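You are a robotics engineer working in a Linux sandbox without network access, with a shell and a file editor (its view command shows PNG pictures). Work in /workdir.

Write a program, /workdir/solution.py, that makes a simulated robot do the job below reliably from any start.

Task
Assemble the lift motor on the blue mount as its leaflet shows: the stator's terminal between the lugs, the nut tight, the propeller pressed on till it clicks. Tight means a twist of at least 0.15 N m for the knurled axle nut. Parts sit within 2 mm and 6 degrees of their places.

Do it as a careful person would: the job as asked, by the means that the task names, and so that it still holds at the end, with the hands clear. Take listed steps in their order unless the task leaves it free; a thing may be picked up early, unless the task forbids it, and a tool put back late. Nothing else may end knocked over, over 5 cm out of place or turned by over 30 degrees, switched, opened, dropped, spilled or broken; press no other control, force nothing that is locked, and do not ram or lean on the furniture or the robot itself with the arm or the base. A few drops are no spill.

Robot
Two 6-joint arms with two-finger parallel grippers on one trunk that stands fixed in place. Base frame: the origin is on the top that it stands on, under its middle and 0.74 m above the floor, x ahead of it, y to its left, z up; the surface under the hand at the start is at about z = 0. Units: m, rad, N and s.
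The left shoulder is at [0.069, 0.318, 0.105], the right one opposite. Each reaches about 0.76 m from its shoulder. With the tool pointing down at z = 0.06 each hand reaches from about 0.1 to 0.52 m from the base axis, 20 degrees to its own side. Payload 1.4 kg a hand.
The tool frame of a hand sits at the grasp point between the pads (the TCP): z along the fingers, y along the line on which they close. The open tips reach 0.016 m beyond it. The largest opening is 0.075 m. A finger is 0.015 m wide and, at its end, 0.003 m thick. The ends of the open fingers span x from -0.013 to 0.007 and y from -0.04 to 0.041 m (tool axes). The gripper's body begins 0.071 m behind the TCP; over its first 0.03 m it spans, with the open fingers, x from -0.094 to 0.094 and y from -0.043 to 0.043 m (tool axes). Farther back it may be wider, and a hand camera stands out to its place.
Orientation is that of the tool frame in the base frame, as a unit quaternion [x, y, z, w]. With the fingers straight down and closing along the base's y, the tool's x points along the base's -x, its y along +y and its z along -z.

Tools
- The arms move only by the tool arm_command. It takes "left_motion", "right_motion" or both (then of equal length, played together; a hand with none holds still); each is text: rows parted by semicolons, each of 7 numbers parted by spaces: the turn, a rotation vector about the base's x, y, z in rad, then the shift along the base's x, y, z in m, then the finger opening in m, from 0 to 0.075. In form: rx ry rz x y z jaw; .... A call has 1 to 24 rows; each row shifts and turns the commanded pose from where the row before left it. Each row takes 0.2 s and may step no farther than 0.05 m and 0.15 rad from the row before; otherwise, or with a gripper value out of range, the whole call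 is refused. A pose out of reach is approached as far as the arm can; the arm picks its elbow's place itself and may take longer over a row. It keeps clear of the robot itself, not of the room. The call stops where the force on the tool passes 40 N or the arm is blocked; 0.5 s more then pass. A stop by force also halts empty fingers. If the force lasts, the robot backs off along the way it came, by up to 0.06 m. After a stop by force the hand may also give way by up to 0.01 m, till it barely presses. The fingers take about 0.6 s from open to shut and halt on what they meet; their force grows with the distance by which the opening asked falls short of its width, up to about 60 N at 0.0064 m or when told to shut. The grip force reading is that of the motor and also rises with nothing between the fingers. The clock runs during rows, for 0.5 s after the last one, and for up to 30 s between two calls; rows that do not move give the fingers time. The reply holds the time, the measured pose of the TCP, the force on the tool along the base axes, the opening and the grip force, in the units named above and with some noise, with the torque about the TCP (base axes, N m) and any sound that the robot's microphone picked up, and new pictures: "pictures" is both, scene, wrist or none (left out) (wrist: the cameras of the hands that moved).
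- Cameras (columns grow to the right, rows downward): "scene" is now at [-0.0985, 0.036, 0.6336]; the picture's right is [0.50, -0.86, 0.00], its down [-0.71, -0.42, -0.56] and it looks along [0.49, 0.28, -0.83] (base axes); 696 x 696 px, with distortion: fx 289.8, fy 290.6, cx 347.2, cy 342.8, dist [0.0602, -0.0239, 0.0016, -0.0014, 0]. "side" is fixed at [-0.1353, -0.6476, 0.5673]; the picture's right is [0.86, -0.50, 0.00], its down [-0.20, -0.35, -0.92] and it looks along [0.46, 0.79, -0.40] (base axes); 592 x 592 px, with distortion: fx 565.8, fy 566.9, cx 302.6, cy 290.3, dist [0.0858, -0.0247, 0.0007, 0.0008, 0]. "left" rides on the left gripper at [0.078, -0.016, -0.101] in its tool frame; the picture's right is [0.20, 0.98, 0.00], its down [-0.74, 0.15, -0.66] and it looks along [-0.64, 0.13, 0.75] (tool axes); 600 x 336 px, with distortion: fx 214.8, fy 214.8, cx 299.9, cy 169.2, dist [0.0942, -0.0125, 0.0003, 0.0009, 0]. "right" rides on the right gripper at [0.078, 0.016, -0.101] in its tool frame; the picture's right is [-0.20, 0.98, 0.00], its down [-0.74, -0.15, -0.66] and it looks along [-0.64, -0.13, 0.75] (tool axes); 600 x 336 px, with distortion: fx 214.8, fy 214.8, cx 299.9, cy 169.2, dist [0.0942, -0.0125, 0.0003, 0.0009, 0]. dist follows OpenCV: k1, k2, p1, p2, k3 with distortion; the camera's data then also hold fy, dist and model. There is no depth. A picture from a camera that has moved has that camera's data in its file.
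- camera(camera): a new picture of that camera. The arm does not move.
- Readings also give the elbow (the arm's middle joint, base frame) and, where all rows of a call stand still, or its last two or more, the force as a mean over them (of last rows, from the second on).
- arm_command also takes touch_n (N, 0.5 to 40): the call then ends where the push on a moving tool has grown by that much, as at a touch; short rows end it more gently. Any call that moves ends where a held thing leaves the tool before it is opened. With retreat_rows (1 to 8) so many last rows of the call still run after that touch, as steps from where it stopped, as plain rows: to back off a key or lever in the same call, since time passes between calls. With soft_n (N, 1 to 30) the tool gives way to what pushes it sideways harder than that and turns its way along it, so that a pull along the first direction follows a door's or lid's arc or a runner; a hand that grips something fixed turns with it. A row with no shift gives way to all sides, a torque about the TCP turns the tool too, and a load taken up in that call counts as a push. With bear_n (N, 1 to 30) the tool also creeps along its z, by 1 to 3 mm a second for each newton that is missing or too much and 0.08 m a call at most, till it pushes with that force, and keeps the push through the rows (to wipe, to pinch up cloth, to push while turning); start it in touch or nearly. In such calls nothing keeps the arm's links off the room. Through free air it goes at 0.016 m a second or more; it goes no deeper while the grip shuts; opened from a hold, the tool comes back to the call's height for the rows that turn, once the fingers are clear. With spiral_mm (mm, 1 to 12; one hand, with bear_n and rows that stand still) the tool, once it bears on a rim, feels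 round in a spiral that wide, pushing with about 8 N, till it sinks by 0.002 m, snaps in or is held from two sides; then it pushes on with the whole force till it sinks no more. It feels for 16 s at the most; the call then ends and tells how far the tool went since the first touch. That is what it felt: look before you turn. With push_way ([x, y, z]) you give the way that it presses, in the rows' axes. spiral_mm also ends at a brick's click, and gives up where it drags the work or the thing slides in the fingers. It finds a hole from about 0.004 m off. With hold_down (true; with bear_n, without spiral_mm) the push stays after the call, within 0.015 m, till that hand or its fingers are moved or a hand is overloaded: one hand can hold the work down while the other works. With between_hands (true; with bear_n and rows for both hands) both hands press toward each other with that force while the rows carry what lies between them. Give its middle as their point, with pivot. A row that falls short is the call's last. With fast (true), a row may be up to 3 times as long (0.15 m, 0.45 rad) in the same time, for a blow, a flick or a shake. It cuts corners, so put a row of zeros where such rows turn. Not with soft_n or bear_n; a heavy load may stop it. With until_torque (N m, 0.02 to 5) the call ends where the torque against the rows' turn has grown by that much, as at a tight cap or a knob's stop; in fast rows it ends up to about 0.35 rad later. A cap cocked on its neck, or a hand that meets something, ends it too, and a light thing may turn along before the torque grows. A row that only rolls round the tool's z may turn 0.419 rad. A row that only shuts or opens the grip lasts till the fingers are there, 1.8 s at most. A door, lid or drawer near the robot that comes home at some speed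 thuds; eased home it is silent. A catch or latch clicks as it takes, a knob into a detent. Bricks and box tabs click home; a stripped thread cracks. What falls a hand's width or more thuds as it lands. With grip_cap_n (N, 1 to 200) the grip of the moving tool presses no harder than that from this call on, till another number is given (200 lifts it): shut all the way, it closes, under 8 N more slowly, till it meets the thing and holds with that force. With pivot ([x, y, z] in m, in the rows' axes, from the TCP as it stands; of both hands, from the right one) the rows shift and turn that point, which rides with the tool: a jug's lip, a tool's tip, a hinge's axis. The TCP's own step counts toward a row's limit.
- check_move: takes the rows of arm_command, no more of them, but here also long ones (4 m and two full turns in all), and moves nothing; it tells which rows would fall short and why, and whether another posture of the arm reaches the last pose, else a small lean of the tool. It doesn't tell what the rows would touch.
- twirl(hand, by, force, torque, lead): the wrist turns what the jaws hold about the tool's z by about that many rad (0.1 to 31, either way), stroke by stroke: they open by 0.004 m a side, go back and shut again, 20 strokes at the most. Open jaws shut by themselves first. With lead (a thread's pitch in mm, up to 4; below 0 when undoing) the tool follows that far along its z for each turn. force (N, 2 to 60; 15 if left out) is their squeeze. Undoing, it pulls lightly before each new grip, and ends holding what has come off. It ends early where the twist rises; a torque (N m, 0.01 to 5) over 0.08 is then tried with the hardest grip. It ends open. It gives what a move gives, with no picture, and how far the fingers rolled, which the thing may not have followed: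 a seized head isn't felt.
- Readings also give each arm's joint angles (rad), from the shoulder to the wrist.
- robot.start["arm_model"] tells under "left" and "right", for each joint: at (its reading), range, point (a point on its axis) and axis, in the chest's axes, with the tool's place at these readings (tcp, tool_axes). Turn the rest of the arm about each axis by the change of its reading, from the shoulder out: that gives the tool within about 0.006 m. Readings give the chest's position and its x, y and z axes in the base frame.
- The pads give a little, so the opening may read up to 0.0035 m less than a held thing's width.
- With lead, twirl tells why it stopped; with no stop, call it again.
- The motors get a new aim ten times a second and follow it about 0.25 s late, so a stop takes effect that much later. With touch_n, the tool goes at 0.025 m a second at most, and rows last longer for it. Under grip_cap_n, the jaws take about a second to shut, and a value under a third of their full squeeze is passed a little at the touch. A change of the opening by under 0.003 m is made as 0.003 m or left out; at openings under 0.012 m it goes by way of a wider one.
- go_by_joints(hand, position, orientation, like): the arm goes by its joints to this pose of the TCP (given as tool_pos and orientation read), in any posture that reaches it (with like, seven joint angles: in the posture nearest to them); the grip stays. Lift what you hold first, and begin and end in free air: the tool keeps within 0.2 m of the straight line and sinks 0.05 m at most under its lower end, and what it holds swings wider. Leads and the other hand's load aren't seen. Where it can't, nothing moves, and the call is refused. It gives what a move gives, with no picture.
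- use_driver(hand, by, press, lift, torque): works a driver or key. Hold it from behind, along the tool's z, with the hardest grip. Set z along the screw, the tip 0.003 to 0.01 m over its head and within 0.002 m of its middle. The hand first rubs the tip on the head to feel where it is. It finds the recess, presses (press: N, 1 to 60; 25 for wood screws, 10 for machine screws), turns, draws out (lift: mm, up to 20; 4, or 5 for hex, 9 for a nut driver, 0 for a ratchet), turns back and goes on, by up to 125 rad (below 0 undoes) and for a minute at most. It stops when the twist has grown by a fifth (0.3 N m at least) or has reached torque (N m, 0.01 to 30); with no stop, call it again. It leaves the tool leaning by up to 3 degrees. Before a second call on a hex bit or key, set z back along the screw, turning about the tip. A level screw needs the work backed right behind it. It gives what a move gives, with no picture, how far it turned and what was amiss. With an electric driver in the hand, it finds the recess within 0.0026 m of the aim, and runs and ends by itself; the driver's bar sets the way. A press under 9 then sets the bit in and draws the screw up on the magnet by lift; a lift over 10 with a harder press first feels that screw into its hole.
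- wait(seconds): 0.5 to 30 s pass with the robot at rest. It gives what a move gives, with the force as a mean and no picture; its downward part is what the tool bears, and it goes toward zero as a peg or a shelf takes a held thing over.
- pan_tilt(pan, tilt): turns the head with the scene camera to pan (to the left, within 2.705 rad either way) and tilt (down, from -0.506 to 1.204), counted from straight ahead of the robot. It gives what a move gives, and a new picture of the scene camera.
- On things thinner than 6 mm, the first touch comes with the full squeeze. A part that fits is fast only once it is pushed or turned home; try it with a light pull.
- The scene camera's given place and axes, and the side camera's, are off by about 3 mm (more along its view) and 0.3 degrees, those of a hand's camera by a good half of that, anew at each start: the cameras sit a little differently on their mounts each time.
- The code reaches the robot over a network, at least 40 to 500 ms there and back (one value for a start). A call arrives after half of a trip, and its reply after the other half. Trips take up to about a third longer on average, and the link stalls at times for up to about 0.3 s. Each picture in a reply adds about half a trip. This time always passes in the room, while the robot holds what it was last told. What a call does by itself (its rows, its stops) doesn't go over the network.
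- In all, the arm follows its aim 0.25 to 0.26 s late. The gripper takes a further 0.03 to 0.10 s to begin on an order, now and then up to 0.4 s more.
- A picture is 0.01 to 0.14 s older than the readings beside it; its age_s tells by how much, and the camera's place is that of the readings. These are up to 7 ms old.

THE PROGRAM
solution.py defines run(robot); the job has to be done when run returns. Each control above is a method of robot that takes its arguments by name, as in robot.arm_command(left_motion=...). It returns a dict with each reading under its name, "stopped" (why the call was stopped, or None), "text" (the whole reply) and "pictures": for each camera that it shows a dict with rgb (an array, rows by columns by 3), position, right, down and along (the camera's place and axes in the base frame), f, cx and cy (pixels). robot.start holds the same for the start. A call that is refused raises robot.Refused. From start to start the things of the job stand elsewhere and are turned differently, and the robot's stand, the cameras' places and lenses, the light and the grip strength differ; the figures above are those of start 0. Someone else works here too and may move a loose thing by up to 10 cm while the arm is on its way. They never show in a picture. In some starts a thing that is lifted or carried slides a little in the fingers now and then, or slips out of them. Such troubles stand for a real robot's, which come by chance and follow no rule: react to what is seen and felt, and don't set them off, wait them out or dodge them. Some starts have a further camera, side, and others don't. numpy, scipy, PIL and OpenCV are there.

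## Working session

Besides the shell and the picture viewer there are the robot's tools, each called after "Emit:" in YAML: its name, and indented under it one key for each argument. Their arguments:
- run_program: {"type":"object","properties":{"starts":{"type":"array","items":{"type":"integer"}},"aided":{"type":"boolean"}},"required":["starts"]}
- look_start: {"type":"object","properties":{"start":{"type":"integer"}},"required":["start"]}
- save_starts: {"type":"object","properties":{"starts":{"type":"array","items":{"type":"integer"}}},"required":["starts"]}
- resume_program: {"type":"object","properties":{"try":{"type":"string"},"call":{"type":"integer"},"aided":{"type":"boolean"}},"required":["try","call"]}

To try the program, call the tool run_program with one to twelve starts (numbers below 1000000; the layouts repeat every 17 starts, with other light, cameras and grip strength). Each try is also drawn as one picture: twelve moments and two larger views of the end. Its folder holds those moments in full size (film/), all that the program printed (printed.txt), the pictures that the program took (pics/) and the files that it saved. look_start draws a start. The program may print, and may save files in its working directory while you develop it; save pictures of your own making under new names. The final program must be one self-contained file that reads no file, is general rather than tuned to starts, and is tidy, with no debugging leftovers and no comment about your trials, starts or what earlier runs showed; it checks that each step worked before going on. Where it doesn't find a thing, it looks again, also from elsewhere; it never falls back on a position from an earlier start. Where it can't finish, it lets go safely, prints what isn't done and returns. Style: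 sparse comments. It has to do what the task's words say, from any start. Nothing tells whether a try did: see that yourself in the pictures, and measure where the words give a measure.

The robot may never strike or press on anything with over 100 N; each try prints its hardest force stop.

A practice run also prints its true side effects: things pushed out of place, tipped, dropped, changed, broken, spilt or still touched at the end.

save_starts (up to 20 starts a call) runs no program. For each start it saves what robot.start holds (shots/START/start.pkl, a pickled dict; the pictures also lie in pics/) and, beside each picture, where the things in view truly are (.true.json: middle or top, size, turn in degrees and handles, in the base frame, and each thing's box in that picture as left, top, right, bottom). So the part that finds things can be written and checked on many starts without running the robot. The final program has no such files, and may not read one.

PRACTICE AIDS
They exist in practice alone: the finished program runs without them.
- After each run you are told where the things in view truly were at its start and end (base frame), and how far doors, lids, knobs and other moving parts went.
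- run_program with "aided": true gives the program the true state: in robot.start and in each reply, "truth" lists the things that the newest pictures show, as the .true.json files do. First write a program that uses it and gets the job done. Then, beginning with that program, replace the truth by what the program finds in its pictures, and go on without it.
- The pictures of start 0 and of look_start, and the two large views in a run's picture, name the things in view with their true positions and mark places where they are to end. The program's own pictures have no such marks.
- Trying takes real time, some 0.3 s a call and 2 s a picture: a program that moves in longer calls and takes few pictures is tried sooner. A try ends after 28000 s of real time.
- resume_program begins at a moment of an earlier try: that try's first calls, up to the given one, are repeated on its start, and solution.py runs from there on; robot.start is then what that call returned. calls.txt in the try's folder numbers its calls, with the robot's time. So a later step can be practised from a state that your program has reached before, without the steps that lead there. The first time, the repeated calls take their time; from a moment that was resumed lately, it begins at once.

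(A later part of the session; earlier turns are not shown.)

```bash
cd /workdir && cat dev/p3_vis.py dev/p4_cal.py dev/p5_part.py
```

```text
def tint(view, name):
    """A colour feature of the picture, white-balanced on its grey parts."""
    if "rgb" not in view.cache:
        rgb = view.rgb.astype(np.float32)
        pixels = rgb[::4, ::4].reshape(-1, 3)
        level = pixels.mean(1)
        pale = pixels[(level > np.percentile(level, 45)) & (np.ptp(pixels, axis=1) < 0.3 * level)]
        pale = pale if len(pale) > 200 else pixels
        cast = np.median(pale / pale.mean(1, keepdims=True), axis=0)
        view.cache["rgb"] = rgb / (cast * np.percentile(pale.mean(1), 30))
    if name not in view.cache:
        r, g, b = np.moveaxis(blur(view.cache["rgb"], 0.6), 2, 0)
        level = (r + g + b) / 3
        view.cache[name] = {
            "light": lambda: level,
            "dark": lambda: -np.minimum(level, 0.9),
            "blue": lambda: b - r,
            "red": lambda: r - (g + b) / 2,
            "yellow": lambda: (r + g) / 2 - b,
            "green": lambda: g - r,
            "brass": lambda: (g - b) / (level + 0.3),
            "any": lambda: np.log(np.dstack([r, g, b]) + 0.2) / 1.7,
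        }[name]()
    return view.cache[name]


def normals(view, points, tangents, outwards):
    uv = view.project(points)
    along = view.project(points + tangents * 1e-4) - uv
    across = np.c_[along[:, 1], -along[:, 0]] / (norm(along, axis=1)[:, None] + 1e-12)
    side = (across * (view.project(points + outwards * 1e-4) - uv)).sum(1)
    return uv, across * np.where(side < 0, -1, 1)[:, None]


def contrast(image, inner, outer):
    """How far the image falls between two places; with several layers, how much it changes."""
    fall = sample(image, inner) - sample(image, outer)
    return norm(fall, axis=-1) if image.ndim == 3 else fall


def seek_edges(image, uv, across, reach):
    """The steepest fall of the image along each normal: its place and its height."""
    steps = np.arange(-reach - 1, reach + 1.01, 0.25)
    line = uv[:, None] + steps[None, :, None] * across[:, None]
    fall = contrast(image, line[:, :-8], line[:, 8:])
    best = fall.argmax(1)
    rows, k = np.arange(len(uv)), np.clip(best, 1, fall.shape[1] - 2)
    a, b, c = fall[rows, k - 1], fall[rows, k], fall[rows, k + 1]
    offset = steps[4 + k] + 0.25 * np.clip((a - c) / np.minimum(2 * (a - 2 * b + c), -1e-9), -1, 1)
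    return uv + offset[:, None] * across, np.where(best == k, b, 0)


def refine(residuals, x, prior, spread, scale, robust=True, rounds=3):
    """Gauss-Newton. Returns the estimate, the information in the data, and the residuals."""
    weight = np.diag(1 / np.asarray(spread) ** 2)
    for _ in range(rounds):
        r = residuals(x)
        J = np.array([(residuals(x + d) - r) / 1e-5 for d in np.eye(len(x)) * 1e-5]).T
        w = 1 / (1 + (r / scale) ** 2) ** 2 / (2 * scale) ** 2 if robust else np.full(len(r), scale ** -2)
        information = J.T @ (J * w[:, None])
        x = x - np.linalg.solve(information + weight, J.T @ (r * w) + weight @ (x - prior))
    return x, information, residuals(x)


class Mount:
    """The blue mount. Heights are above the bench."""
    HALF, PLATE_NEAR, PLATE_FAR = 0.050, 0.003, 0.0054
    SCREW, SCREW_TOP = 0.040, 0.01055
    FLANGE_R, FLANGE = 0.03115, 0.0301
    TIP = 0.0702

    def __init__(self, centre, yaw):
        self.centre, self.yaw = np.array([centre[0], centre[1], 0.0]), yaw
        self.tip = self.centre + UP * self.TIP

    def outline(self, eye):
        """Points on the borders of the blue area, with the way out of it."""
        points, outwards = [], []
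        for way in flat(self.yaw + np.arange(4) * np.pi / 2):
            z = self.PLATE_NEAR if (eye - self.centre) @ way > self.HALF else self.PLATE_FAR
            for s in np.linspace(-0.04, 0.04, 27):
                points.append(way * self.HALF + np.cross(UP, way) * s + UP * z)
                outwards.append(way)
        for way in flat(self.yaw + np.radians(np.arange(-148, 149, 4))):
            points.append(way * self.FLANGE_R + UP * self.FLANGE)
            outwards.append(-way)
        return np.array(points) + self.centre, np.array(outwards)

    def screws(self):
        corners = flat(self.yaw + np.pi / 4 + np.arange(4) * np.pi / 2)
        return self.centre + corners * self.SCREW * np.sqrt(2) + UP * self.SCREW_TOP

    def align(self, view, reach):
        """Turn the view so that the plate's outline lies roughly on the blue area."""
        blue = np.clip(tint(view, "blue") / (tint(view, "light") + 0.1) / 0.6, 0, 1)
        mask = np.full(blue.shape, 0, np.float32)
        corners = self.centre + flat(self.yaw + np.pi / 4 + np.arange(4) * np.pi / 2) * self.HALF * np.sqrt(2)
        rim = np.concatenate([np.linspace(corners[i - 1], corners[i], 6) for i in range(4)]) + UP * self.PLATE_FAR
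        flange = self.centre + flat(np.arange(0, 6.28, 0.2)) * self.FLANGE_R + UP * self.FLANGE
        cv2.fillPoly(mask, [view.project(rim).round().astype(np.int32)], 1.0)
        cv2.fillPoly(mask, [view.project(flange).round().astype(np.int32)], 0.0)
        padded = cv2.copyMakeBorder(blue.astype(np.float32) - 0.3, *[reach] * 4, cv2.BORDER_CONSTANT, value=0)
        dv, du = np.unravel_index(cv2.matchTemplate(padded, mask, cv2.TM_CCORR).argmax(), (2 * reach + 1,) * 2)
        uv = view.project(self.centre)
        seen, aimed = view.rays([uv + [du - reach, dv - reach], uv])
        view.R = rot(np.cross(seen / norm(seen), aimed / norm(aimed))) @ view.R

    def track(self, view, shift, turn):
        """Correct the view's pose against the mount, from a guess good to `shift` and `turn`."""
        pivot, t0, R0 = self.tip, view.t.copy(), view.R.copy()

        def place(x):
            view.R, view.t = rot(x[3:]) @ R0, pivot + x[:3] + rot(x[3:]) @ (t0 - pivot)

        self.align(view, int(np.clip(2000 * shift + 300 * turn, 8, 60)))
        x = np.r_[0.0, 0.0, 0.0, rotvec(view.R @ R0.T)]
        x[:3] = t0 - pivot - rot(x[3:]) @ (t0 - pivot)
        blue, light = tint(view, "blue"), tint(view, "light")
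        pits = blur(light, 2.0) - blur(light, 0.5)
        grid = np.stack(np.meshgrid(*[np.arange(-2, 2.01, 0.2)] * 2), -1).reshape(-1, 2)
        for reach in (10, 6, 3, 2, 1.5):
            place(x)
            points, outwards = self.outline(view.t)
            uv, across = normals(view, points, np.cross(UP, outwards), outwards)
            found, fall = seek_edges(blue, uv, across, reach)
            beyond = found + 3 * across
            good = (view.shows(uv) & (fall > 0.16) & (sample(light, beyond) > 0.5)
                    & (np.abs(sample(blue, beyond)) < 0.2))
            heads, seen = [], []
            for screw in self.screws() if reach < 3 else []:
                near = view.project(screw) + grid
                depth = map_coordinates(pits, near.T[::-1], order=3, prefilter=False, mode="nearest")
                if view.shows(near).all() and depth.max() > 0.06 and np.abs(grid[depth.argmax()]).max() < 1.9:
                    heads.append(screw)
                    seen.append(near[depth.argmax()])

            def residuals(x):
                place(x)
                edges = ((view.project(points[good]) - found[good]) * across[good]).sum(1)
                dots = (view.project(np.reshape(heads, (-1, 3))) - np.reshape(seen, (-1, 2))).ravel()
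                return np.r_[edges, dots, dots, dots, dots]

            x, information, r = refine(residuals, x, np.zeros(6), [shift] * 3 + [turn] * 3, max(0.5, reach / 4))
        doubt = np.linalg.inv(information + np.eye(6)) + np.diag([0.0005] * 3 + [0.003] * 3) ** 2
        view.weight = np.linalg.cholesky(np.linalg.inv(doubt)).T
        view.support = int((np.abs(r[:good.sum()]) < 0.6).sum())
        view.debug = (found[good], np.reshape(seen, (-1, 2)), r)
        return view.support >= 35


def seat_camera(arm, views):
    """Where the hand camera really sits, from where it shows the open fingertips."""
    light = np.minimum(np.max([tint(view, "light") for view in views], axis=0), 1.05)
    probe = View.__new__(View)
    probe.K, probe.dist, probe.R, probe.t = views[0].K, views[0].dist, arm.lens_R, arm.lens_t
    tips = np.array([[0.006, -0.0389, 0.014], [0.006, 0.0389, 0.014]])
    seen = []
    for uv in np.round(probe.project(tips) + [0, 6]):
        patch = cv2.resize(cv2.getRectSubPix(light, (41, 41), tuple(uv)), None, fx=5, fy=5,
                           interpolation=cv2.INTER_CUBIC)
        dark, bright = np.percentile(patch[-50:], 15), np.median(patch[:50])
        labels = cv2.connectedComponents((patch < (dark + bright) / 2).astype(np.uint8))[1]
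        if bright < 1.5 * dark or not labels[-1].any():
            return False
        rows, columns = np.nonzero(labels == np.bincount(labels[-1][labels[-1] > 0]).argmax())
        seen.append(uv + (np.c_[columns, rows][:600].mean(0) - 102) / 5)

    def residuals(shift):
        probe.t = arm.lens_t + shift
        return (probe.project(tips) - seen).ravel()

    shift = least_squares(lambda x: np.r_[residuals(x) / 0.4, x / 0.003], np.zeros(3), x_scale=0.001).x
    r = residuals(shift)
    if norm(shift) > 0.009 or np.abs(r).max() > 1.5:
        return False
    arm.lens_shift = shift
    return True


class Place:
    """Where a part is: the middle of its top, its axis, and the way its terminal or blades point."""

    def __init__(self, top, axis=UP, way=None):
        self.top, self.axis, self.way = top, axis, way

    def moved(self, p, R):
        return Place(p + R @ self.top, R @ self.axis, None if self.way is None else R @ self.way)

    def within(self, p, R):
        return self.moved(-R.T @ p, R.T)


def around(axis, angles):
    """Directions square to a nearly upright axis, by their bearings."""
    return flat(angles) @ tilted(axis).T


class Shape:
    """A turned part, known by the circles on which a colour ends.

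    A circle is (colour, radius, depth below the top, +1 if the colour lies inside it or -1,
    and the arc that shows, in degrees from the side that faces the camera).
    tilt: how far it may lean where it lies. plain: its outline is too weak to tell its distance.
    """

    def __init__(self, name, radius, height, contrast, circles, tilt=0.01, plain=False):
        self.name, self.radius, self.height, self.contrast, self.circles = name, radius, height, contrast, circles
        self.tilt, self.plain = tilt, plain

    def edges(self, eye, top, axis):
        near = np.cross(np.cross(axis, eye - top), axis)
        near /= norm(near)
        for colour, radius, depth, sign, (first, last) in self.circles:
            angles = np.radians(np.linspace(first, last, max(3, int((last - first) * (radius + 0.004) * 7))))
            angles = np.r_[angles, -angles]
            ways = np.outer(np.cos(angles), near) + np.outer(np.sin(angles), np.cross(axis, near))
            yield colour, ways * radius - axis * depth, np.cross(axis, ways), ways * sign

    def align(self, view, top, axis, reach):
        """The place, across the line of sight, where the circles match best."""
        shifts = np.stack(np.meshgrid(*[np.arange(-reach, reach + 1)] * 2), -1).reshape(-1, 1, 2)
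        score, count = 0, 0
        for colour, points, tangents, outwards in self.edges(view.t, top, axis):
            uv, across = normals(view, top + points[::2], tangents[::2], outwards[::2])
            fall = contrast(tint(view, colour), uv - 1.5 * across + shifts, uv + 1.5 * across + shifts)
            score, count = score + np.arcsinh(fall / self.contrast).sum(1), count + len(uv)
        ray = view.rays(view.project(top) + shifts[score.argmax()])[0]
        return view.t + ray * ((top - view.t) @ axis) / (ray @ axis)

    def direction(self, view, top, axis, guess):
        return None

    def fit(self, view, guess, spread, tilt, reach):
        """The part's place and the share of its circles seen, from a guess good to `spread` and `tilt`."""
        top, axis = guess.top, guess.axis
        sides = np.linalg.svd(axis[None])[2][1:]
        scale = np.linalg.cholesky(spread) if np.ndim(spread) == 2 else np.diag(spread)
        x = np.r_[np.linalg.solve(scale, self.align(view, top, axis, reach) - top), 0, 0, 0]
        for reach in (3, 2, 1.5):
            turn, rows, count = rot(x[3:5] @ sides), [], 0
            for colour, points, tangents, outwards in self.edges(view.t, top + scale @ x[:3], turn @ axis):
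                uv, across = normals(view, top + scale @ x[:3] + points, tangents, outwards)
                found, fall = seek_edges(tint(view, colour), uv, across, reach)
                shown = view.shows(uv)
                rows.append(np.c_[points @ turn, found, across][shown & (fall > self.contrast / 2)])
                count += shown.sum()
            rows = np.concatenate(rows)

            def residuals(x):
                uv = view.project(top + scale @ x[:3] + rows[:, :3] @ rot(x[3:5] @ sides).T)
                return ((uv - rows[:, 3:5]) * rows[:, 5:]).sum(1) + x[5]

            x, information, r = refine(residuals, x, np.zeros(6), [1, 1, 1, tilt, tilt, 0.2], reach / 2.5)
        view.debug = (rows, r, information, x)
        top, axis = top + scale @ x[:3], rot(x[3:5] @ sides) @ axis
        angle = self.direction(view, top, axis, None if guess.way is None else bearing_of(tilted(axis).T @ guess.way))
        place = Place(top, axis, None if angle is None else around(axis, angle))
        return place, (np.abs(r) < 0.6).sum() / max(count, 12)


class Stator(Shape):
    ANGLES = np.radians(np.arange(0, 360, 2))

    def terminal(self, view, top, axis):
        """Roughly which way the terminal points, or None if it doesn't show."""
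        points = around(axis, self.ANGLES)[:, None] * np.linspace(0.031, 0.038, 4)[:, None] - axis * 0.020
        sight = view.t - top - points
        rises = np.linspace(0, 0.020, 6)[:, None, None, None]
        passes = norm(np.cross(points + sight * rises / (sight @ axis)[..., None], axis), axis=-1).min(0)
        uv = view.project(top + points)
        orange = sample(tint(view, "yellow"), uv) > 0.25 * sample(tint(view, "light"), uv) + 0.08
        share = (orange & (passes > 0.027) & view.shows(uv)).mean(1)
        window = uniform_filter1d(share, 11, mode="wrap")
        if window.max() < 0.4:
            return None
        offsets = wrap(self.ANGLES - self.ANGLES[window.argmax()])
        return self.ANGLES[window.argmax()] + np.average(offsets, weights=share * (np.abs(offsets) < 0.3))

    def direction(self, view, top, axis, guess):
        """The bearing of the tooth that carries the terminal."""
        seen = self.terminal(view, top, axis)
        guess = guess if seen is None else seen
        if guess is None:
            return None
        points = around(axis, self.ANGLES)[:, None] * np.array([[0.022], [0.0232]]) - axis * 0.0018
        copper = sample(tint(view, "red"), view.project(top + points)).mean(1)
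        copper -= uniform_filter1d(copper, 15, mode="wrap")
        facing = np.maximum(np.cos(self.ANGLES - bearing_of(view.t - top)), 0) ** 2
        return guess + wrap(np.angle((copper * facing) @ np.exp(12j * self.ANGLES)) / 12 - guess, np.pi / 6)


class Propeller(Shape):
    """Known by the dark outline of its spinner."""
    DEPTHS = np.r_[0.022 * np.linspace(0.1, 1, 30) ** 2, np.linspace(0.024, 0.034, 6)]
    RADII = 0.0186 * (1 - (1 - np.minimum(DEPTHS / 0.022, 1)) ** 2) ** 0.6
    PROFILE = np.array([RADII, DEPTHS, np.arctan(np.gradient(RADII, DEPTHS))])

    def edges(self, eye, top, axis):
        yield from super().edges(eye, top, axis)
        near = np.cross(np.cross(axis, eye - top), axis)
        radius, depth, slope = self.PROFILE
        cosine = (radius - np.tan(slope) * ((eye - top) @ axis + depth)) / norm(near)
        keep = np.tile(np.abs(cosine) < 1, 2)
        angles = np.outer([1, -1], np.arccos(np.clip(cosine, -1, 1))).ravel()[keep, None]
        radius, depth, slope = np.tile(self.PROFILE, 2)[:, keep, None]
        ways = (np.cos(angles) * near + np.sin(angles) * np.cross(axis, near)) / norm(near)
        points, outwards = ways * radius - axis * depth, ways * np.cos(slope) + axis * np.sin(slope)
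        yield "dark", points, np.cross(outwards, top + points - eye), outwards

    def direction(self, view, top, axis, guess):
        """The bearing of the blades."""
        angles = guess + np.radians(np.arange(-30, 30.1, 0.5))
        along, across = np.meshgrid(np.outer([1, -1], np.linspace(0.045, 0.125, 12)), np.linspace(-1, 1, 9))
        across = across * np.interp(np.abs(along), [0.045, 0.07, 0.13], [0.017, 0.018, 0.008])
        points = (around(axis, angles)[:, None] * along.reshape(-1, 1)
                  + around(axis, angles + np.pi / 2)[:, None] * across.reshape(-1, 1))
        uv = view.project(top - axis * 0.028 + points)
        shown = view.shows(uv)
        dark = (shown * sample(tint(view, "dark"), uv)).sum(1) - 0.9 * 10
        dark /= shown.sum(1) + 10
        if np.ptp(dark) < 0.1:
            return guess
        return np.average(angles, weights=np.maximum(dark - dark.max() + 0.2 * np.ptp(dark), 0))


WHOLE = (5, 175)
BEARING = Shape("bearing", 0.011, 0.007, 0.12, [("red", 0.00928, 0, 1, WHOLE), ("red", 0.00583, 0.00018, -1, WHOLE)])
SPACER = Shape("spacer", 0.007, 0.010, 0.10, [("brass", 0.00665, 0, 1, (95, 175)), ("brass", 0.0064, 0.01, 1, (5, 80)),
                                              ("brass", 0.00645, 0.005, 1, (84, 90))], plain=True)
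STATOR = Stator("stator", 0.025, 0.022, 0.12, [("green", 0.02014, 0.0009, 1, WHOLE), ("light", 0.0174, 0, -1, WHOLE)])
BELL = Shape("bell", 0.029, 0.028, 0.12, [("red", 0.02926, 0.005, 1, (100, 175)), ("red", 0.02914, 0.0089, 1, (5, 75)),
                                          ("red", 0.0089, 0, -1, WHOLE)], tilt=0.12)
NUT = Shape("nut", 0.013, 0.019, 0.16, [("any", 0.00385, 0, -1, WHOLE), ("any", 0.0124, 0, 1, WHOLE),
                                        ("any", 0.0124, 0.0135, 1, (5, 70))], plain=True)
PROPELLER = Propeller("propeller", 0.019, 0.040, 0.2, [("dark", 0.0187, 0.040, 1, (5, 75))])
```

```bash
cd /workdir && cat dev/p6_spot.py dev/p7_plan.py dev/dbg.py dev/rv.py dev/summ.py dev/lib.py
```

```text
CELL = 0.002
BENCH = np.stack(np.meshgrid(np.arange(-0.04, 0.66, CELL), np.arange(-0.52, 0.76, CELL), indexing="ij"), -1)
# For each part: the height at which it is sought, radii in mm, and the features' levels at those radii.
LOOKS = {
    "bearing": (0.024, [0, 7, 10, 14], {"red": [0.15, 0.35, 0.2, 0], "yellow": [0, 0.02, 0.02, 0]}),
    "spacer": (0.024, [0, 7, 11], {"red": [0.1, 0.07, 0], "yellow": [0.25, 0.2, 0]}),
    "stator": (0.028, [0, 15, 19, 23, 30], {"red": [-0.06, -0.14, 0, 0.17, 0], "yellow": [0.03, 0.14, 0.17, 0.16, 0]}),
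    "bell": (0.023, [0, 8, 23, 34], {"red": [0.65, 0.95, 0.95, 0], "yellow": [-0.06, -0.11, -0.11, 0]}),
    "nut": (0.026, [0, 2, 4, 7, 12], {"pit": [0.8, 0.62, 0.15, -0.15, 0], "red": [0] * 5, "yellow": [0] * 5}),
}


def overhead(view, height):
    """Colour features on a level plane, as if seen from above. Bare bench and board read zero."""
    if height not in view.cache:
        uv = view.project(np.dstack([BENCH, np.full(BENCH.shape[:2], height)]))
        shown = view.shows(uv).astype(np.float32)
        tint(view, "light")
        r, g, b = np.moveaxis(cv2.remap(view.cache["rgb"], uv.astype(np.float32), None, cv2.INTER_LINEAR), 2, 0)
        level = (r + g + b) / 3
        coarse = np.clip(np.where(shown, level, 1) * 100, 0, 255).astype(np.uint8)[::2, ::2]
        ground = cv2.resize(cv2.medianBlur(coarse, 25), level.shape[::-1]) / np.float32(100) + 0.1
        logs = np.log(level + 0.15)
        features = {"red": (r - g) / (level + 0.2), "yellow": (g - b) / (level + 0.2),
                    "dark": np.clip(1.6 - 2 * (level + 0.1) / ground, 0, 0.7), "pit": blur(logs, 2) - logs,
                    "hole": cv2.erode(logs, np.uint8(np.abs(np.hypot(*patch(0.01)) - 0.0075) < 0.001)) - logs}
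        view.cache[height] = {name: image * shown for name, image in features.items()}
    return view.cache[height]


def match(features, template, window, floor=0.15):
    """How much each place looks like the template, from 0 to 1."""
    def spread(image, kernel):
        return cv2.filter2D(image, -1, kernel.astype(np.float32), borderType=cv2.BORDER_CONSTANT)

    power = sum((image ** 2).sum() for image in template.values())
    product = sum(spread(features[name], image) for name, image in template.items())
    energy = np.maximum(spread(sum(features[name] ** 2 for name in template), window), 0)
    return product / np.sqrt((energy + floor * power) * power)


def patch(radius):
    """Forward and leftward distances on a square of cells."""
    n = int(radius / CELL)
    return np.mgrid[-n:n + 1, -n:n + 1] * CELL


def peaks(score, least, count=4):
    rows, columns = np.nonzero((score > least) & (score == cv2.dilate(score, np.ones((13, 13)))))
    return sorted(zip(score[rows, columns], rows, columns), reverse=True)[:count]


def spot_round(view, shape, allowed):
    radii = np.hypot(*patch(shape.radius + 0.014))
    height, marks, levels = LOOKS[shape.name]
    template = {name: np.interp(radii * 1000, marks, level) for name, level in levels.items()}
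    score = match(overhead(view, height), template, radii < shape.radius + 0.014) * allowed
    if shape is NUT:
        score *= np.clip(0.5 + cv2.dilate(overhead(view, height)["hole"], np.ones((3, 3))), 0, 1)
    return [(s, Place(np.r_[BENCH[i, j], height])) for s, i, j in peaks(score, 0.4)]


def spot_propeller(view, allowed):
    dark = {"dark": cv2.resize(overhead(view, 0.012)["dark"], None, fx=0.5, fy=0.5, interpolation=cv2.INTER_AREA)}
    x, y = patch(0.08) * 2
    angles, scores = np.radians(np.arange(0, 180, 5)), []
    for angle in angles:
        along, across = np.abs(x * np.cos(angle) + y * np.sin(angle)), np.abs(y * np.cos(angle) - x * np.sin(angle))
        width = np.interp(along, [0, 0.012, 0.022, 0.05, 0.08, 0.14], [0.02, 0.018, 0.009, 0.016, 0.014, 0.004])
        body = 0.6 * np.clip((width - across) / 0.006 + 0.5, 0, 1) * (along < 0.14)
        scores.append(match(dark, {"dark": body}, (across < 0.036) & (along < 0.16)))
    score = np.max(scores, 0) * allowed[::2, ::2]
    best = angles[np.argmax(scores, 0)]
    return [(s, Place(np.r_[BENCH[2 * i, 2 * j] + CELL / 2, 0.04], UP, flat(best[i, j])))
            for s, i, j in peaks(score, 0.4)]


def spot(view, shape, allowed):
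    """Places that look like the part, best first, each with its score."""
    found = spot_propeller(view, allowed) if shape is PROPELLER else spot_round(view, shape, allowed)
    if shape in (BEARING, SPACER):
        # The stator's windings and terminal have their colours.
        stators = [place.top for score, place in spot_round(view, STATOR, allowed) if score > 0.6]
        found = [(score - 0.15 * any(norm(place.top - top) < 0.048 for top in stators), place)
                 for score, place in found]
    return sorted(found, key=lambda pair: -pair[0])


def spot_mount(view, allowed):
    """The best match of the blue plate, as (score, mount)."""
    features = overhead(view, 0.005)
    blue = {"blue": np.clip(-features["red"] - features["yellow"], 0, 0.8) * (features["red"] < 0)}
    x, y = patch(0.09)
    best = (0, None)
    for yaw in np.radians(np.arange(-44, 46, 2)):
        reach = np.maximum(np.abs(x * np.cos(yaw) + y * np.sin(yaw)), np.abs(y * np.cos(yaw) - x * np.sin(yaw)))
        plate = np.clip((Mount.HALF - reach) / CELL + 0.5, 0, 1) * (np.hypot(x, y) > 0.04)
        score = match(blue, {"blue": 0.8 * plate}, (reach < 0.065) & (np.hypot(x, y) > 0.04)) * allowed
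        if score.max() > best[0]:
            best = (score.max(), Mount(BENCH.reshape(-1, 2)[score.argmax()], yaw))
    return best


class Step:
    """How a part is fitted. Heights are those of its foot above the bench.

    score, share: how well it has to match when sought and when seen close up.
    depth: how far below its top the fingertips go.
    entry: where it meets what guides it. release: where it is let go. seat: where it ends.
    """

    def __init__(self, shape, score, share, depth, entry, release, seat):
        self.shape, self.score, self.share, self.depth = shape, score, share, depth
        self.entry, self.release, self.seat = entry, release, seat
        self.top = seat + shape.height
        self.opening = min(2 * shape.radius + 0.024, OPEN)

    def grasp(self, place, R):
        """The TCP for holding the part with the tool's axes R."""
        depth = self.depth
        if place.top[2] - self.shape.height < 0.013:
            depth = min(depth, self.shape.height - 0.001)
        return place.top - place.axis * (depth - 0.004) - R @ [0.001, 0, 0.012]


STEPS = [
    Step(BEARING, 0.82, 0.55, 0.008, Mount.TIP, 0.045, 0.035),
    Step(SPACER, 0.78, 0.55, 0.010, Mount.TIP, 0.047, 0.042),
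    Step(BEARING, 0.82, 0.55, 0.008, Mount.TIP, 0.054, 0.052),
    Step(STATOR, 0.60, 0.40, 0.013, 0.0365, 0.030, 0.030),
    Step(BELL, 0.82, 0.55, 0.017, 0.058, 0.036, 0.0365),
    Step(NUT, 0.58, 0.35, 0.009, Mount.TIP, 0.0668, 0.060),
    Step(PROPELLER, 0.72, 0.35, 0.034, 0.079, 0.061, 0.059),
]
PITCHES = (0.03, 0.15, 0.25, 0.35, 0.47)
ROLLS = np.linspace(-1.8, 1.8, 19)


def footprint(shape, place):
    """A part as upright cylinders: x, y, radius, height."""
    cylinders = [[*place.top[:2], shape.radius, place.top[2] + 0.004]]
    if shape is PROPELLER:
        for along in np.arange(-0.125, 0.13, 0.025):
            cylinders.append([*(place.top + place.way * along)[:2], 0.016, place.top[2] - 0.02])
    return cylinders


class Planner:
    """Chooses how the hand is turned, so that it reaches and stays clear of things."""

    def __init__(self, arm, mount, done, obstacles, chance):
        self.arm, self.mount, self.chance = arm, mount, chance
        self.obstacles = np.array([[*arm.base[:2], 0.06, 0.3], [0, 0, 0.045, 0.7]] + obstacles)
        x, y, _ = mount.centre
        self.motor = np.array([[x, y, 0.004, Mount.TIP], [x, y, Mount.FLANGE_R, 0.033],
                               [*(mount.centre - flat(mount.yaw) * 0.034)[:2], 0.012, 0.037]]
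                              + [[*screw[:2], 0.005, screw[2]] for screw in mount.screws()]
                              + [[x, y, step.shape.radius, step.top] for step in done])

    def cost(self, p, R, gap, rise):
        roll = wrap(heading_of(R) - self.arm.outward(p))
        if abs(roll) > 1.9:
            return np.inf
        margin = flat(self.arm.outward(p)) * 0.006
        q = self.arm.solve(p + margin + UP * rise, R)
        if q is None or self.arm.solve(p - margin, R, q) is None:
            return np.inf
        points = p + hand_points(gap) @ R.T
        on_motor = norm((p - self.mount.centre)[:2]) < 0.012
        cylinders = self.obstacles if on_motor else np.r_[self.obstacles, self.motor]
        beside = norm(points[:, None, :2] - cylinders[:, :2], axis=2) - cylinders[:, 2]
        room = np.maximum(beside, points[:, 2:] - cylinders[:, 3]).min(0)
        # The leaflet stands behind the work.
        overhang = max(points[:, 0].max() - max(p[0], self.mount.centre[0] + 0.07) - 0.05, 0)
        return 3 * (np.maximum(1 - room / 0.012, 0) ** 2).sum() + 20 * overhang + 0.3 * roll ** 2 + self.chance()

    def vantage(self, point, height, rolls):
        """A pose from which the camera looks down at a point."""
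        options = []
        for pitch in PITCHES + (0.6,):
            for heading in self.arm.outward(point) + rolls:
                p, R = np.r_[point[:2], height] - flat(heading) * 0.03, attitude(heading, pitch)
                options.append((2 * pitch + self.cost(p, R, OPEN, 0), p, R))
        cost, p, R = min(options, key=lambda option: option[0])
        return (p, R) if cost < np.inf else None

    def transfer(self, step, found):
        """The tool's axes for taking the part and its heading over the axle, or None."""
        seated = Place(self.mount.centre + UP * (step.entry + step.shape.height))

        @functools.cache
        def take(heading, pitch):
            R = tilted(found.axis) @ attitude(heading, pitch)
            return self.cost(step.grasp(found, R), R, step.opening, step.depth + 0.012)

        @functools.cache
        def put(heading, pitch):
            R = attitude(heading, pitch)
            return self.cost(step.grasp(seated, R), R, step.opening, 0.012)

        lugs = self.mount.yaw + np.pi
        if step.shape is STATOR:
            pairs = [(bearing_of(found.way) + turn, lugs + turn) for turn in np.arange(12) * np.pi / 6]
        elif step.shape is PROPELLER:
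            pairs = [(bearing_of(found.way) + turn + one, lugs + turn + other)
                     for turn in (-0.5, 0.5) for one in (0, np.pi) for other in (0, np.pi)]
        else:
            pairs = [(self.arm.outward(found.top) + one, self.arm.outward(seated.top) + other)
                     for one in ROLLS for other in ROLLS]
        cost, pitch, first, second = min((4 * pitch + take(first, pitch) + put(second, pitch), pitch, first, second)
                                         for pitch in PITCHES for first, second in pairs)
        note("plan", self.arm.side, cost, pitch, wrap(first - self.arm.outward(found.top)), wrap(second - self.arm.outward(seated.top)))
        return (tilted(found.axis) @ attitude(first, pitch), second) if cost < np.inf else None


import pickle
np.set_printoptions(precision=4, suppress=True, linewidth=170)
LOG, TAG, JOB = [], [''], []
class Spy:
    def __init__(s, robot): s.r = robot; s.start = robot.start; s.Refused = robot.Refused
    def __getattr__(s, name):
        f = getattr(s.r, name)
        def call(**kw):
            import sys
            fr = fr0 = sys._getframe(1); names = []
            while fr is not None and len(names) < 9: names.append(fr.f_code.co_name); fr = fr.f_back
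            r = f(**kw)
            cmd = fr0.f_locals.get('commands') if name == 'arm_command' else None
            j = JOB[0] if JOB else None
            e = dict(call=name, kw=kw, r=r, tag=(STEPS[min(len(j.done), 6)].shape.name + ':' + '<'.join(n for n in names if n not in ('look', 'send', 'follow', 'move', 'run', 'assemble', 'fit'))) if j else TAG[0])
            if cmd is not None: e['cmd'] = np.array(cmd); e['side'] = fr0.f_locals['self'].side; e['goal'] = fr0.f_back.f_locals.get('last')
            if name == 'camera':
                e['cam'] = kw['camera']
                for a in j.arms if j else []:
                    if a.side == kw['camera']: e['cal'] = (a.errors.copy(), a.lens_shift.copy())
            if j and j.mount: e['mount'] = (j.mount.centre, j.mount.yaw)
            if j: e['held'] = j.held and (j.held.top.copy(), j.held.axis.copy()); e['done'] = len(j.done)
            if j:
                pl = lambda p: p and (p.top.copy(), p.axis.copy(), p.way)
                e['state'] = dict(arms=[dict(errors=a.errors.copy(), sightings=list(a.sightings), bias=a.bias.copy(), lens_shift=a.lens_shift.copy(), middle=a.middle) for a in j.arms], arm=j.arm.side, pegs=list(j.pegs), held=pl(j.held), last_seen=pl(j.last_seen), heading=j.heading, taken=j.taken and (pl(j.taken[0]), j.taken[1]))
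            LOG.append(e)
            x = [l for l in r['text'].split('\n') if not l.startswith(('left_', 'right_', 'clock', 'chest', 'head', 'left joints', 'right joints', 'stops so', 'taken', 'fingers rolled', 'strokes'))]
            if x: OUT.append('   ! %d %s %s' % (len(LOG), name, x))
            return r
        return call
OUT = []
def dump(robot):
    pickle.dump([dict(call='start', r=robot.start)] + LOG, open('log.pkl', 'wb')); open('notes.txt', 'w').write('\n'.join(OUT) + '\n')
    print('calls', len(LOG), 'clock', [e['r']['clock'] for e in LOG if 'clock' in e['r']][-1:], [l[:90] for l in OUT if 'MISHAP' in l or '!' in l and 'snap' not in l and 'torque grew' not in l][:12])
def truth(r, name): return [t for t in r.get('truth', []) if name in t['name'] and 'leaf' not in t['name']]
def true(shape, place):
    T = truth([e for e in LOG if 'cam' in e][-1]['r'], {'bearing': 'ball', 'bell': 'rotor bell'}.get(shape.name, shape.name))
    if not T: return ''
    t = min(T, key=lambda t: norm(np.array(t['centre']) - place.top))
    return 'T(%d %d z%d-%d t%s y%s)' % (*[round(v * 1000) for v in t['centre'][:2] + t['foot_top_z']], t['tilt'], t['yaw'])
def note(*a):
    def f(v):
        if isinstance(v, np.ndarray): return '[' + ' '.join('%.1f' % x for x in v * 1000) + ']'
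        if isinstance(v, (float, np.floating)): return '%.3f' % v
        return str(v)
    OUT.append('%d ' % len(LOG) + ' '.join(f(v) for v in a))


def revive(robot, run, call):
    L = pickle.load(open(f'/workdir/runs/{run}/log.pkl', 'rb'))
    now = robot.start; robot.start = L[0]['r']
    job = Job(robot); JOB[:] = [job]; e = L[min(call + 1, len(L) - 1)]; st = e['state']
    pl = lambda p: p and Place(*p)
    for arm, a in zip(job.arms, st['arms']):
        last = [x for x in L[:call + 1] if 'left_joint angles' in x['r']][-1]['r']
        arm.read(now if 'left_joint angles' in now else last); arm.command = arm.q; arm.jaw = OPEN
        for k, v in a.items(): setattr(arm, k, v)
        for x in L[:call + 1]:
            if x.get('side') == arm.side:
                if not x['r']['stopped']: arm.command = x['cmd'][-1]
                arm.jaw = float(x['kw'][arm.side + '_motion'].split()[-1])
    job.mount = Mount(*e['mount']); job.done = STEPS[:e['done']]
    job.arm = job.left if st['arm'] == 'left' else job.right
    job.pegs, job.held, job.last_seen, job.heading = st['pegs'], pl(st['held']), pl(st['last_seen']), st['heading']
    job.taken = st['taken'] and (pl(st['taken'][0]), st['taken'][1])
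    return job
import sys,re,glob
for pat in sys.argv[1:]:
  for d in sorted(glob.glob(f'/workdir/runs/{pat}*')):
    try: lines=open(d+'/notes.txt').read().split('\n')
    except FileNotFoundError: continue
    out=[];cur=None
    for l in lines:
        w=l.split()
        if len(w)<2: continue
        if w[1]=='==': cur=dict(name=w[2][:4]+('' if w[3]=='0' else '#'+w[3]),at=int(w[0]),insp=0,miss=0,foot=0,enter=0,stroke=0,plan='',mis='',ax=''); out.append(cur)
        if cur is None: continue
        k={'inspect':'insp'}.get(w[1],w[1])
        if k in ('insp','miss','foot','enter','stroke'): cur[k]+=1
        if k=='plan': cur['plan']+=w[2][0]+w[4][1:4]
        if k=='MISHAP': cur['mis']=' !'+' '.join(w[2:9])
    print(d.split('/')[-1],' | '.join('%s@%d %s i%d m%d f%d e%d%s%s'%(c['name'],c['at'],c['plan'],c['insp'],c['miss'],c['foot'],c['enter'],' s%d'%c['stroke'] if c['stroke'] else '',c['mis']) for c in out))
import pickle,sys,time
exec(''.join(open('/workdir/dev/'+f).read() for f in sorted(__import__('os').listdir('/workdir/dev')) if f.startswith('p') and f[1].isdigit()))
from mont import sheet,crop
np.set_printoptions(precision=3, suppress=True, linewidth=190)
def load(run): return pickle.load(open(f'/workdir/runs/{run}/log.pkl','rb'))
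class Fake:
    def __init__(s,start): s.start=start
def views(L,tags=None,cams=('left','right')):
    arms={s:Arm(Fake(L[0]['r']),s) for s in ('left','right')}; out=[]
    for i,e in enumerate(L):
        if 'left_joint angles' in e['r']:
            for a in arms.values(): a.read(e['r'])
        if e.get('cam') in cams and (tags is None or any(e['tag'].startswith(t) for t in tags)):
            v=View(e['r']['pictures'][e['cam']]); v.side=e['cam']; v.tag=e['tag']; v.i=i; v.e=e
            if v.side in arms:
                A=arms[v.side]; tR=v.R@A.lens_R.T; v.q=A.chain.solve(v.t-tR@A.lens_t,tR,A.q); v.gap=A.gap; v.A=A; cal=e.get('cal')
            if v.side in arms:
                if cal: A.errors,A.lens_shift=cal
                A.mask(v)
            out.append(v)
    return arms,out
def draw(v,pts,c=None,s=(90,90),k=2,cols=((255,255,0),(255,0,255),(0,255,0),(255,128,0))):
    c=np.array((300,120) if c is None else c,float); I=np.ascontiguousarray(crop(v.rgb,c,s,k))
    for P,col in zip(pts,cols):
        for u in np.reshape(P,(-1,2)):
            w=(c-u+np.array(s))*k-0.5
            if np.abs(w).max()<5000: cv2.circle(I,(int(w[0]*16),int(w[1]*16)),10,col,-1,cv2.LINE_AA,4)
    return I
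```

```bash
cd /workdir && sed -n 1,330p dev/p8_job.py
```

```text
class Job:
    PARKED = {"left": 0.95, "right": -0.35}

    def __init__(self, robot):
        self.robot = robot
        self.arms = self.left, self.right = Arm(robot, "left"), Arm(robot, "right")
        reach = np.min([norm(BENCH - arm.base[:2], axis=-1) for arm in self.arms], 0)
        self.allowed = (reach > 0.08) & (reach < 0.56) & (BENCH[..., 0] > 0.03)
        self.arm, self.mount = self.left, None
        self.done, self.things, self.pegs = [], {}, []
        self.held = self.taken = self.heading = self.last_seen = None
        self.clicked = self.unsure = False
        self.tries, self.random = 0, np.random.default_rng(0)

    @property
    def step(self):
        return STEPS[len(self.done)]

    @property
    def stack_top(self):
        return max([Mount.TIP] + [step.top for step in self.done])

    # Moving

    def check_hold(self):
        if self.held and self.arm.gap < 2 * self.step.shape.radius - 0.007:
            self.last_seen, self.held = self.held.moved(*self.arm.pose()), None
            raise Mishap("it slipped out of the fingers")

    def move(self, arm, p, R, **options):
        smooth = arm.move(p, R, **options)
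        self.check_hold()
        if norm(arm.pose()[0] - p) > (0.03 if smooth else 0.012) and options.get("rest", 1):
            raise Mishap(f"something held up the {arm.side} arm")

    def foot(self):
        """The middle of the held part's underside, in tool axes."""
        return self.held.top - self.held.axis * self.step.shape.height

    def cruising_height(self, arm):
        if self.held and arm is self.arm:
            return self.stack_top + 0.016 + max(self.foot()[2], 0.014)
        return self.stack_top + 0.045

    def rise(self, arm):
        p, R = arm.pose()
        if p[2] < self.cruising_height(arm) - 0.007:
            self.move(arm, np.r_[p[:2], self.cruising_height(arm)], R, step=0.015)

    def travel(self, arm, p, R):
        """Up, across and down."""
        height = self.cruising_height(arm)
        if norm((arm.pose()[0] - p)[:2]) > 0.02:
            self.rise(arm)
            if p[2] < height - 0.007:
                self.move(arm, np.r_[p[:2], height], R)
        self.move(arm, p, R, rest=2)

    def park(self, arm, angle=None):
        angle = self.PARKED[arm.side] if angle is None else angle
        p = arm.base + flat(angle) * 0.27 + UP * 0.15
        if norm(arm.pose()[0] - p) > 0.03:
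            self.travel(arm, p, attitude(angle, 0.08))

    def use(self, arm):
        self.park(self.right if arm is self.left else self.left)
        self.arm = arm
        if not arm.sightings:
            self.calibrate(arm)

    def planner(self, arm, target):
        obstacles = list(self.pegs)
        for shape in {step.shape for step in STEPS[len(self.done) + 1:]}:
            for place in self.things.get(shape, []):
                obstacles += footprint(shape, place)
        obstacles = [one for one in obstacles if norm(one[:2] - target.top[:2]) > 0.015]
        return Planner(arm, self.mount, self.done, obstacles, lambda: 0.4 * self.tries * self.random.random())

    # Looking

    def hide_stack(self, view):
        ring = flat(np.linspace(0, 6, 16))
        for step in self.done:
            rim = self.mount.centre + ring * (step.shape.radius + 0.002)
            view.hide(np.r_[rim + UP * step.seat, rim + UP * step.top])
        return view

    def scene(self):
        view = View(self.robot.camera(camera="scene")["pictures"]["scene"])
        cube = np.array([(x, y, z) for x in (-1, 1) for y in (-1, 1) for z in (-1, 1)]) * 0.028
        for arm in self.arms:
            p, R, _, joints = arm.chain.links(arm.q)
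            view.hide(p + hand_points(arm.gap) @ R.T)
            for one, other in zip(joints, joints[1:]):
                view.hide(np.r_[one + cube, other + cube])
        self.hide_stack(view)
        for step in STEPS[len(self.done) + 1:]:
            places = [place for score, place in spot(view, step.shape, self.allowed) if score > step.score]
            if places:
                self.things[step.shape] = places
        return view

    def overviews(self):
        """Pictures of the bench, each with less in the way or from somewhere else."""
        yield self.scene()
        for arm in self.arms:
            self.park(arm)
        yield self.scene()
        self.park(self.left, -0.6)
        yield self.scene()
        self.park(self.left)
        for pan in (-0.2, 0.45):
            self.robot.pan_tilt(pan=pan, tilt=1.0)
            yield self.scene()
        for arm, angles in ((self.left, (0.9, 0.1, -0.7)), (self.right, (0.9, 0.2))):
            for angle in angles:
                self.park(self.right if arm is self.left else self.left)
                self.park(arm, angle)
                yield self.hide_stack(arm.look())

    def find_mount(self):
        best = 0.55
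        for count, view in enumerate(self.overviews()):
            score, mount = spot_mount(view, self.allowed)
            note("mount", score, mount and mount.centre, mount and mount.yaw)
            if score > best:
                best, self.mount = score, mount
            if best > 0.78 or self.mount and count > 1:
                return
        raise Trouble("the blue mount isn't in sight")

    def calibrate(self, arm):
        """Learn the arm's errors from views of the mount."""
        outward, views = arm.outward(self.mount.centre), []
        arm.jaw = OPEN
        for roll, pitch in ((0, 0.05), (1.2, 0.1), (-1.2, 0.1), (0, 0.3), (0.6, 0.15), (-0.6, 0.15)):
            p = self.mount.centre + flat(outward + roll) * 0.015 + UP * (self.stack_top + 0.052)
            self.travel(arm, p, attitude(outward + roll, pitch))
            views.append(arm.look())
            if len(views) < 4:
                continue
            seat_camera(arm, views)
            arm.sightings, arm.errors = [], np.zeros(12)
            for view in views:
                doubt = (0.005, 0.02) if arm.sightings else (0.015, 0.08)
                if self.mount.track(arm.mask(view), *doubt):
                    arm.learn(view, self.mount.tip, view.weight)
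            note("cal", arm.side, [v.support for v in views], arm.errors, arm.lens_shift)
            if len(arm.sightings) >= 4:
                return
        if len(arm.sightings) < 2:
            arm.sightings = []
            raise Mishap(f"the {arm.side} hand's camera doesn't make out the mount")

    def sight(self):
        """A hand view whose pose is measured against the mount."""
        view = self.arm.look()
        if not (self.mount.track(view, 0.004, 0.015) or self.mount.track(self.arm.mask(view), 0.01, 0.05)):
            raise Mishap("the mount isn't in sight")
        return view

    def by_reach(self, point):
        able = [arm for arm in self.arms if norm(self.mount.centre - arm.base) < 0.49]
        if not able:
            raise Trouble("the mount is out of reach")
        return sorted(able, key=lambda arm: norm(point - arm.base))

    def inspect(self, guess):
        """Look for the part round a place, with a hand camera from a safe height."""
        step, arm = self.step, self.by_reach(guess.top)[0]
        for rolls in (ROLLS[::2], np.array([1.0, 1.4]), np.array([-1.0, -1.4])):
            pose = self.planner(arm, guess).vantage(guess.top, self.stack_top + 0.045, rolls)
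            if pose is None:
                continue
            self.use(arm)
            arm.jaw = OPEN
            self.travel(arm, *pose)
            view = self.hide_stack(arm.look())
            near = self.allowed & (norm(BENCH - guess.top[:2], axis=-1) < 0.16)
            for score, place in spot(view, step.shape, near)[:3]:
                found, share = step.shape.fit(view, place, [0.01, 0.01, 0.006], step.shape.tilt, 12)
                note("inspect", score, share, found.top, found.way, true(step.shape, found))
                if score > step.score - 0.1 and share > step.share * 0.8:
                    break
            else:
                return None
            if step.shape is NUT:
                return self.triangulate(view, found)
            if step.shape is not STATOR or found.way is not None:
                return found
            guess = found
        return None

    def triangulate(self, view, found):
        """The nut's outline hardly tells its distance: roll the wrist and cross the lines of sight."""
        arm, lines = self.arm, [(view.t, found.top)]
        for roll in (0.8, -0.8):
            q = np.r_[view.q[:5], np.clip(view.q[5] + roll, -1.9, 1.9)]
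            arm.follow(np.linspace(arm.q, q, 13)[1:], rest=2)
            other = self.hide_stack(arm.look())
            seen, share = NUT.fit(other, found, [0.01, 0.01, 0.003], NUT.tilt, 14)
            if share > self.step.share * 0.8:
                lines.append((other.t, seen.top))
        if len(lines) < 2:
            return None
        across = [np.eye(3) - np.outer(top - eye, top - eye) / norm(top - eye) ** 2 for eye, top in lines]
        top = np.linalg.solve(sum(across), sum(part @ eye for part, (eye, _) in zip(across, lines)))
        note("tri", len(lines), top)
        return Place(top) if norm(top - found.top) < 0.022 else None

    def guesses(self):
        """Where the part may be: the likely places of each overview, and the doubtful ones last."""
        step, doubtful = self.step, []
        for view in self.overviews():
            for score, place in spot(view, step.shape, self.allowed):
                if score > step.score:
                    yield place
                elif score > step.score - 0.14:
                    doubtful.append((score, place))
        yield from [place for _, place in sorted(doubtful, key=lambda pair: -pair[0])[:8]]

    def find(self):
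        found, tried = self.last_seen and self.inspect(self.last_seen), []
        if found:
            return found
        for guess in self.guesses():
            if all(norm((guess.top - top)[:2]) > 0.02 for top in tried):
                tried.append(guess.top)
                found = self.inspect(guess)
                if found:
                    return found
        raise Mishap("it isn't in sight")

    def over_axle(self, place):
        return norm((place.top - self.mount.centre)[:2]) < 0.006

    def on_axle(self, view, guess):
        """The part as it sits on the axle, or None."""
        shape, best = self.step.shape, (None, self.step.share * 0.6)
        if self.step.top < Mount.TIP:
            rim = self.mount.centre + flat(np.linspace(0, 6, 12)) * 0.0045
            view.hide(np.r_[rim + UP * self.step.top, rim + UP * Mount.TIP])
        for rise in (0, 0.008, 0.018):
            top = self.mount.centre + UP * (guess.top[2] + rise)
            found, share = shape.fit(view, Place(top, UP, guess.way), [0.0003, 0.0003, 0.005], 0.01, 4)
            note("axle", share, found.top - self.mount.centre, found.way, true(shape, found))
            if share > best[1] + 0.1 * bool(best[0]) and norm((found.top - top)[:2]) < 0.002:
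                best = (found, share)
        return best[0]

    def measure(self, guess, reach):
        """The part under the open hand, and the TCP as the same picture has it."""
        step, shape, arm = self.step, self.step.shape, self.arm
        if self.over_axle(guess):
            view = self.sight()
            found = self.on_axle(view, guess)
            if found is None:
                raise Mishap("it isn't on the axle")
            return found, arm.tool(view)[0]
        view = arm.look()
        found, share = shape.fit(view, guess, [0.01, 0.01, 0.0003 if shape is NUT else 0.008], shape.tilt, reach)
        note("measure", share, found.top, found.axis[:2], found.way, true(shape, found))
        if share < step.share:
            raise Mishap("it isn't where it was")
        return found, arm.pose(view.q)[0]

    def regard(self, view):
        """Bring the held part's place in the fingers up to date."""
        self.check_hold()
        shape, (p, R) = self.step.shape, self.arm.tool(view)
        guess, fits = self.held.moved(p, R), []
        spreads = ([0.002, 0.001, 0.0007], [0.005, 0.002, 0.005])
        if shape.plain:
            spreads = ([0.001, 0.0002 if shape is SPACER else 0.001, 0.0001], [0.001, 0.0005, 0.005])
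        for spread, tilt, reach in zip(spreads, (0.01 if shape.plain else 0.02, 0.15), (3, 14)):
            fits.append(shape.fit(view, guess, R @ np.diag(spread) ** 2 @ R.T, tilt, reach))
        slid = fits[1][1] > fits[0][1] + 0.2 and norm(fits[1][0].top - fits[0][0].top) > 0.0015
        note(" held", fits[0][1], fits[0][0].within(p, R).top, fits[0][0].within(p, R).axis[:2], fits[1][1], fits[1][0].within(p, R).top, "SLID" * int(slid))
        found, share = fits[int(slid)]
        if share > 0.15:
            self.held = found.within(p, R)
            self.unsure |= shape.plain and slid
        if shape is BEARING:
            self.arm.middle = self.held.top[1]

    # Handling

    def settle(self, found, R, lift, slack, reach=8):
        """Set the open fingers `lift` above their hold on the part. Returns its place, the TCP and the miss."""
        arm = self.arm
        for count in range(6):
            found, p = self.measure(found, 8 if count else reach)
            self.last_seen = found
            miss = self.step.grasp(found, R) + found.axis * lift - p
            note(" miss", miss)
            if norm(miss[:2]) < slack * (1 + count / 4) and abs(miss[2]) < (0.008 if lift else 0.002 + count / 3000):
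                return found, p, miss
            if norm(miss) > 0.006:
                self.move(arm, arm.pose()[0] + miss, R, step=0.01, rest=2)
            else:
                arm.nudge(arm.pose()[0], miss)
        raise Mishap("the fingers don't get round it")

    def straddle(self, guess, R):
        """Bring the open fingers down round the part. Returns its place, also in tool axes."""
        step, arm = self.step, self.arm
        arm.jaw, lift = step.opening, step.depth + 0.012
        self.travel(arm, step.grasp(guess, R) + guess.axis * lift, R)
        found, _, miss = self.settle(guess, R, lift, 0.003, 18)
        R = tilted(found.axis) @ tilted(guess.axis).T @ R
        self.move(arm, arm.pose()[0] + miss - found.axis * lift, R, step=0.01, rest=2)
        found, p, _ = self.settle(found, R, 0, 0.0015)
        return found, found.within(p, arm.pose()[1])

    def grips(self):
        return abs(self.arm.gap - 2 * self.step.shape.radius + 0.0015) < 0.0027

    def take(self, found):
        step, shape = self.step, self.step.shape
        self.last_seen = found
        for arm in self.by_reach(found.top):
            plan = self.planner(arm, found).transfer(step, found)
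            if plan:
                break
        else:
            raise Mishap("neither hand reaches it")
        self.use(arm)
        R, self.heading = plan
```

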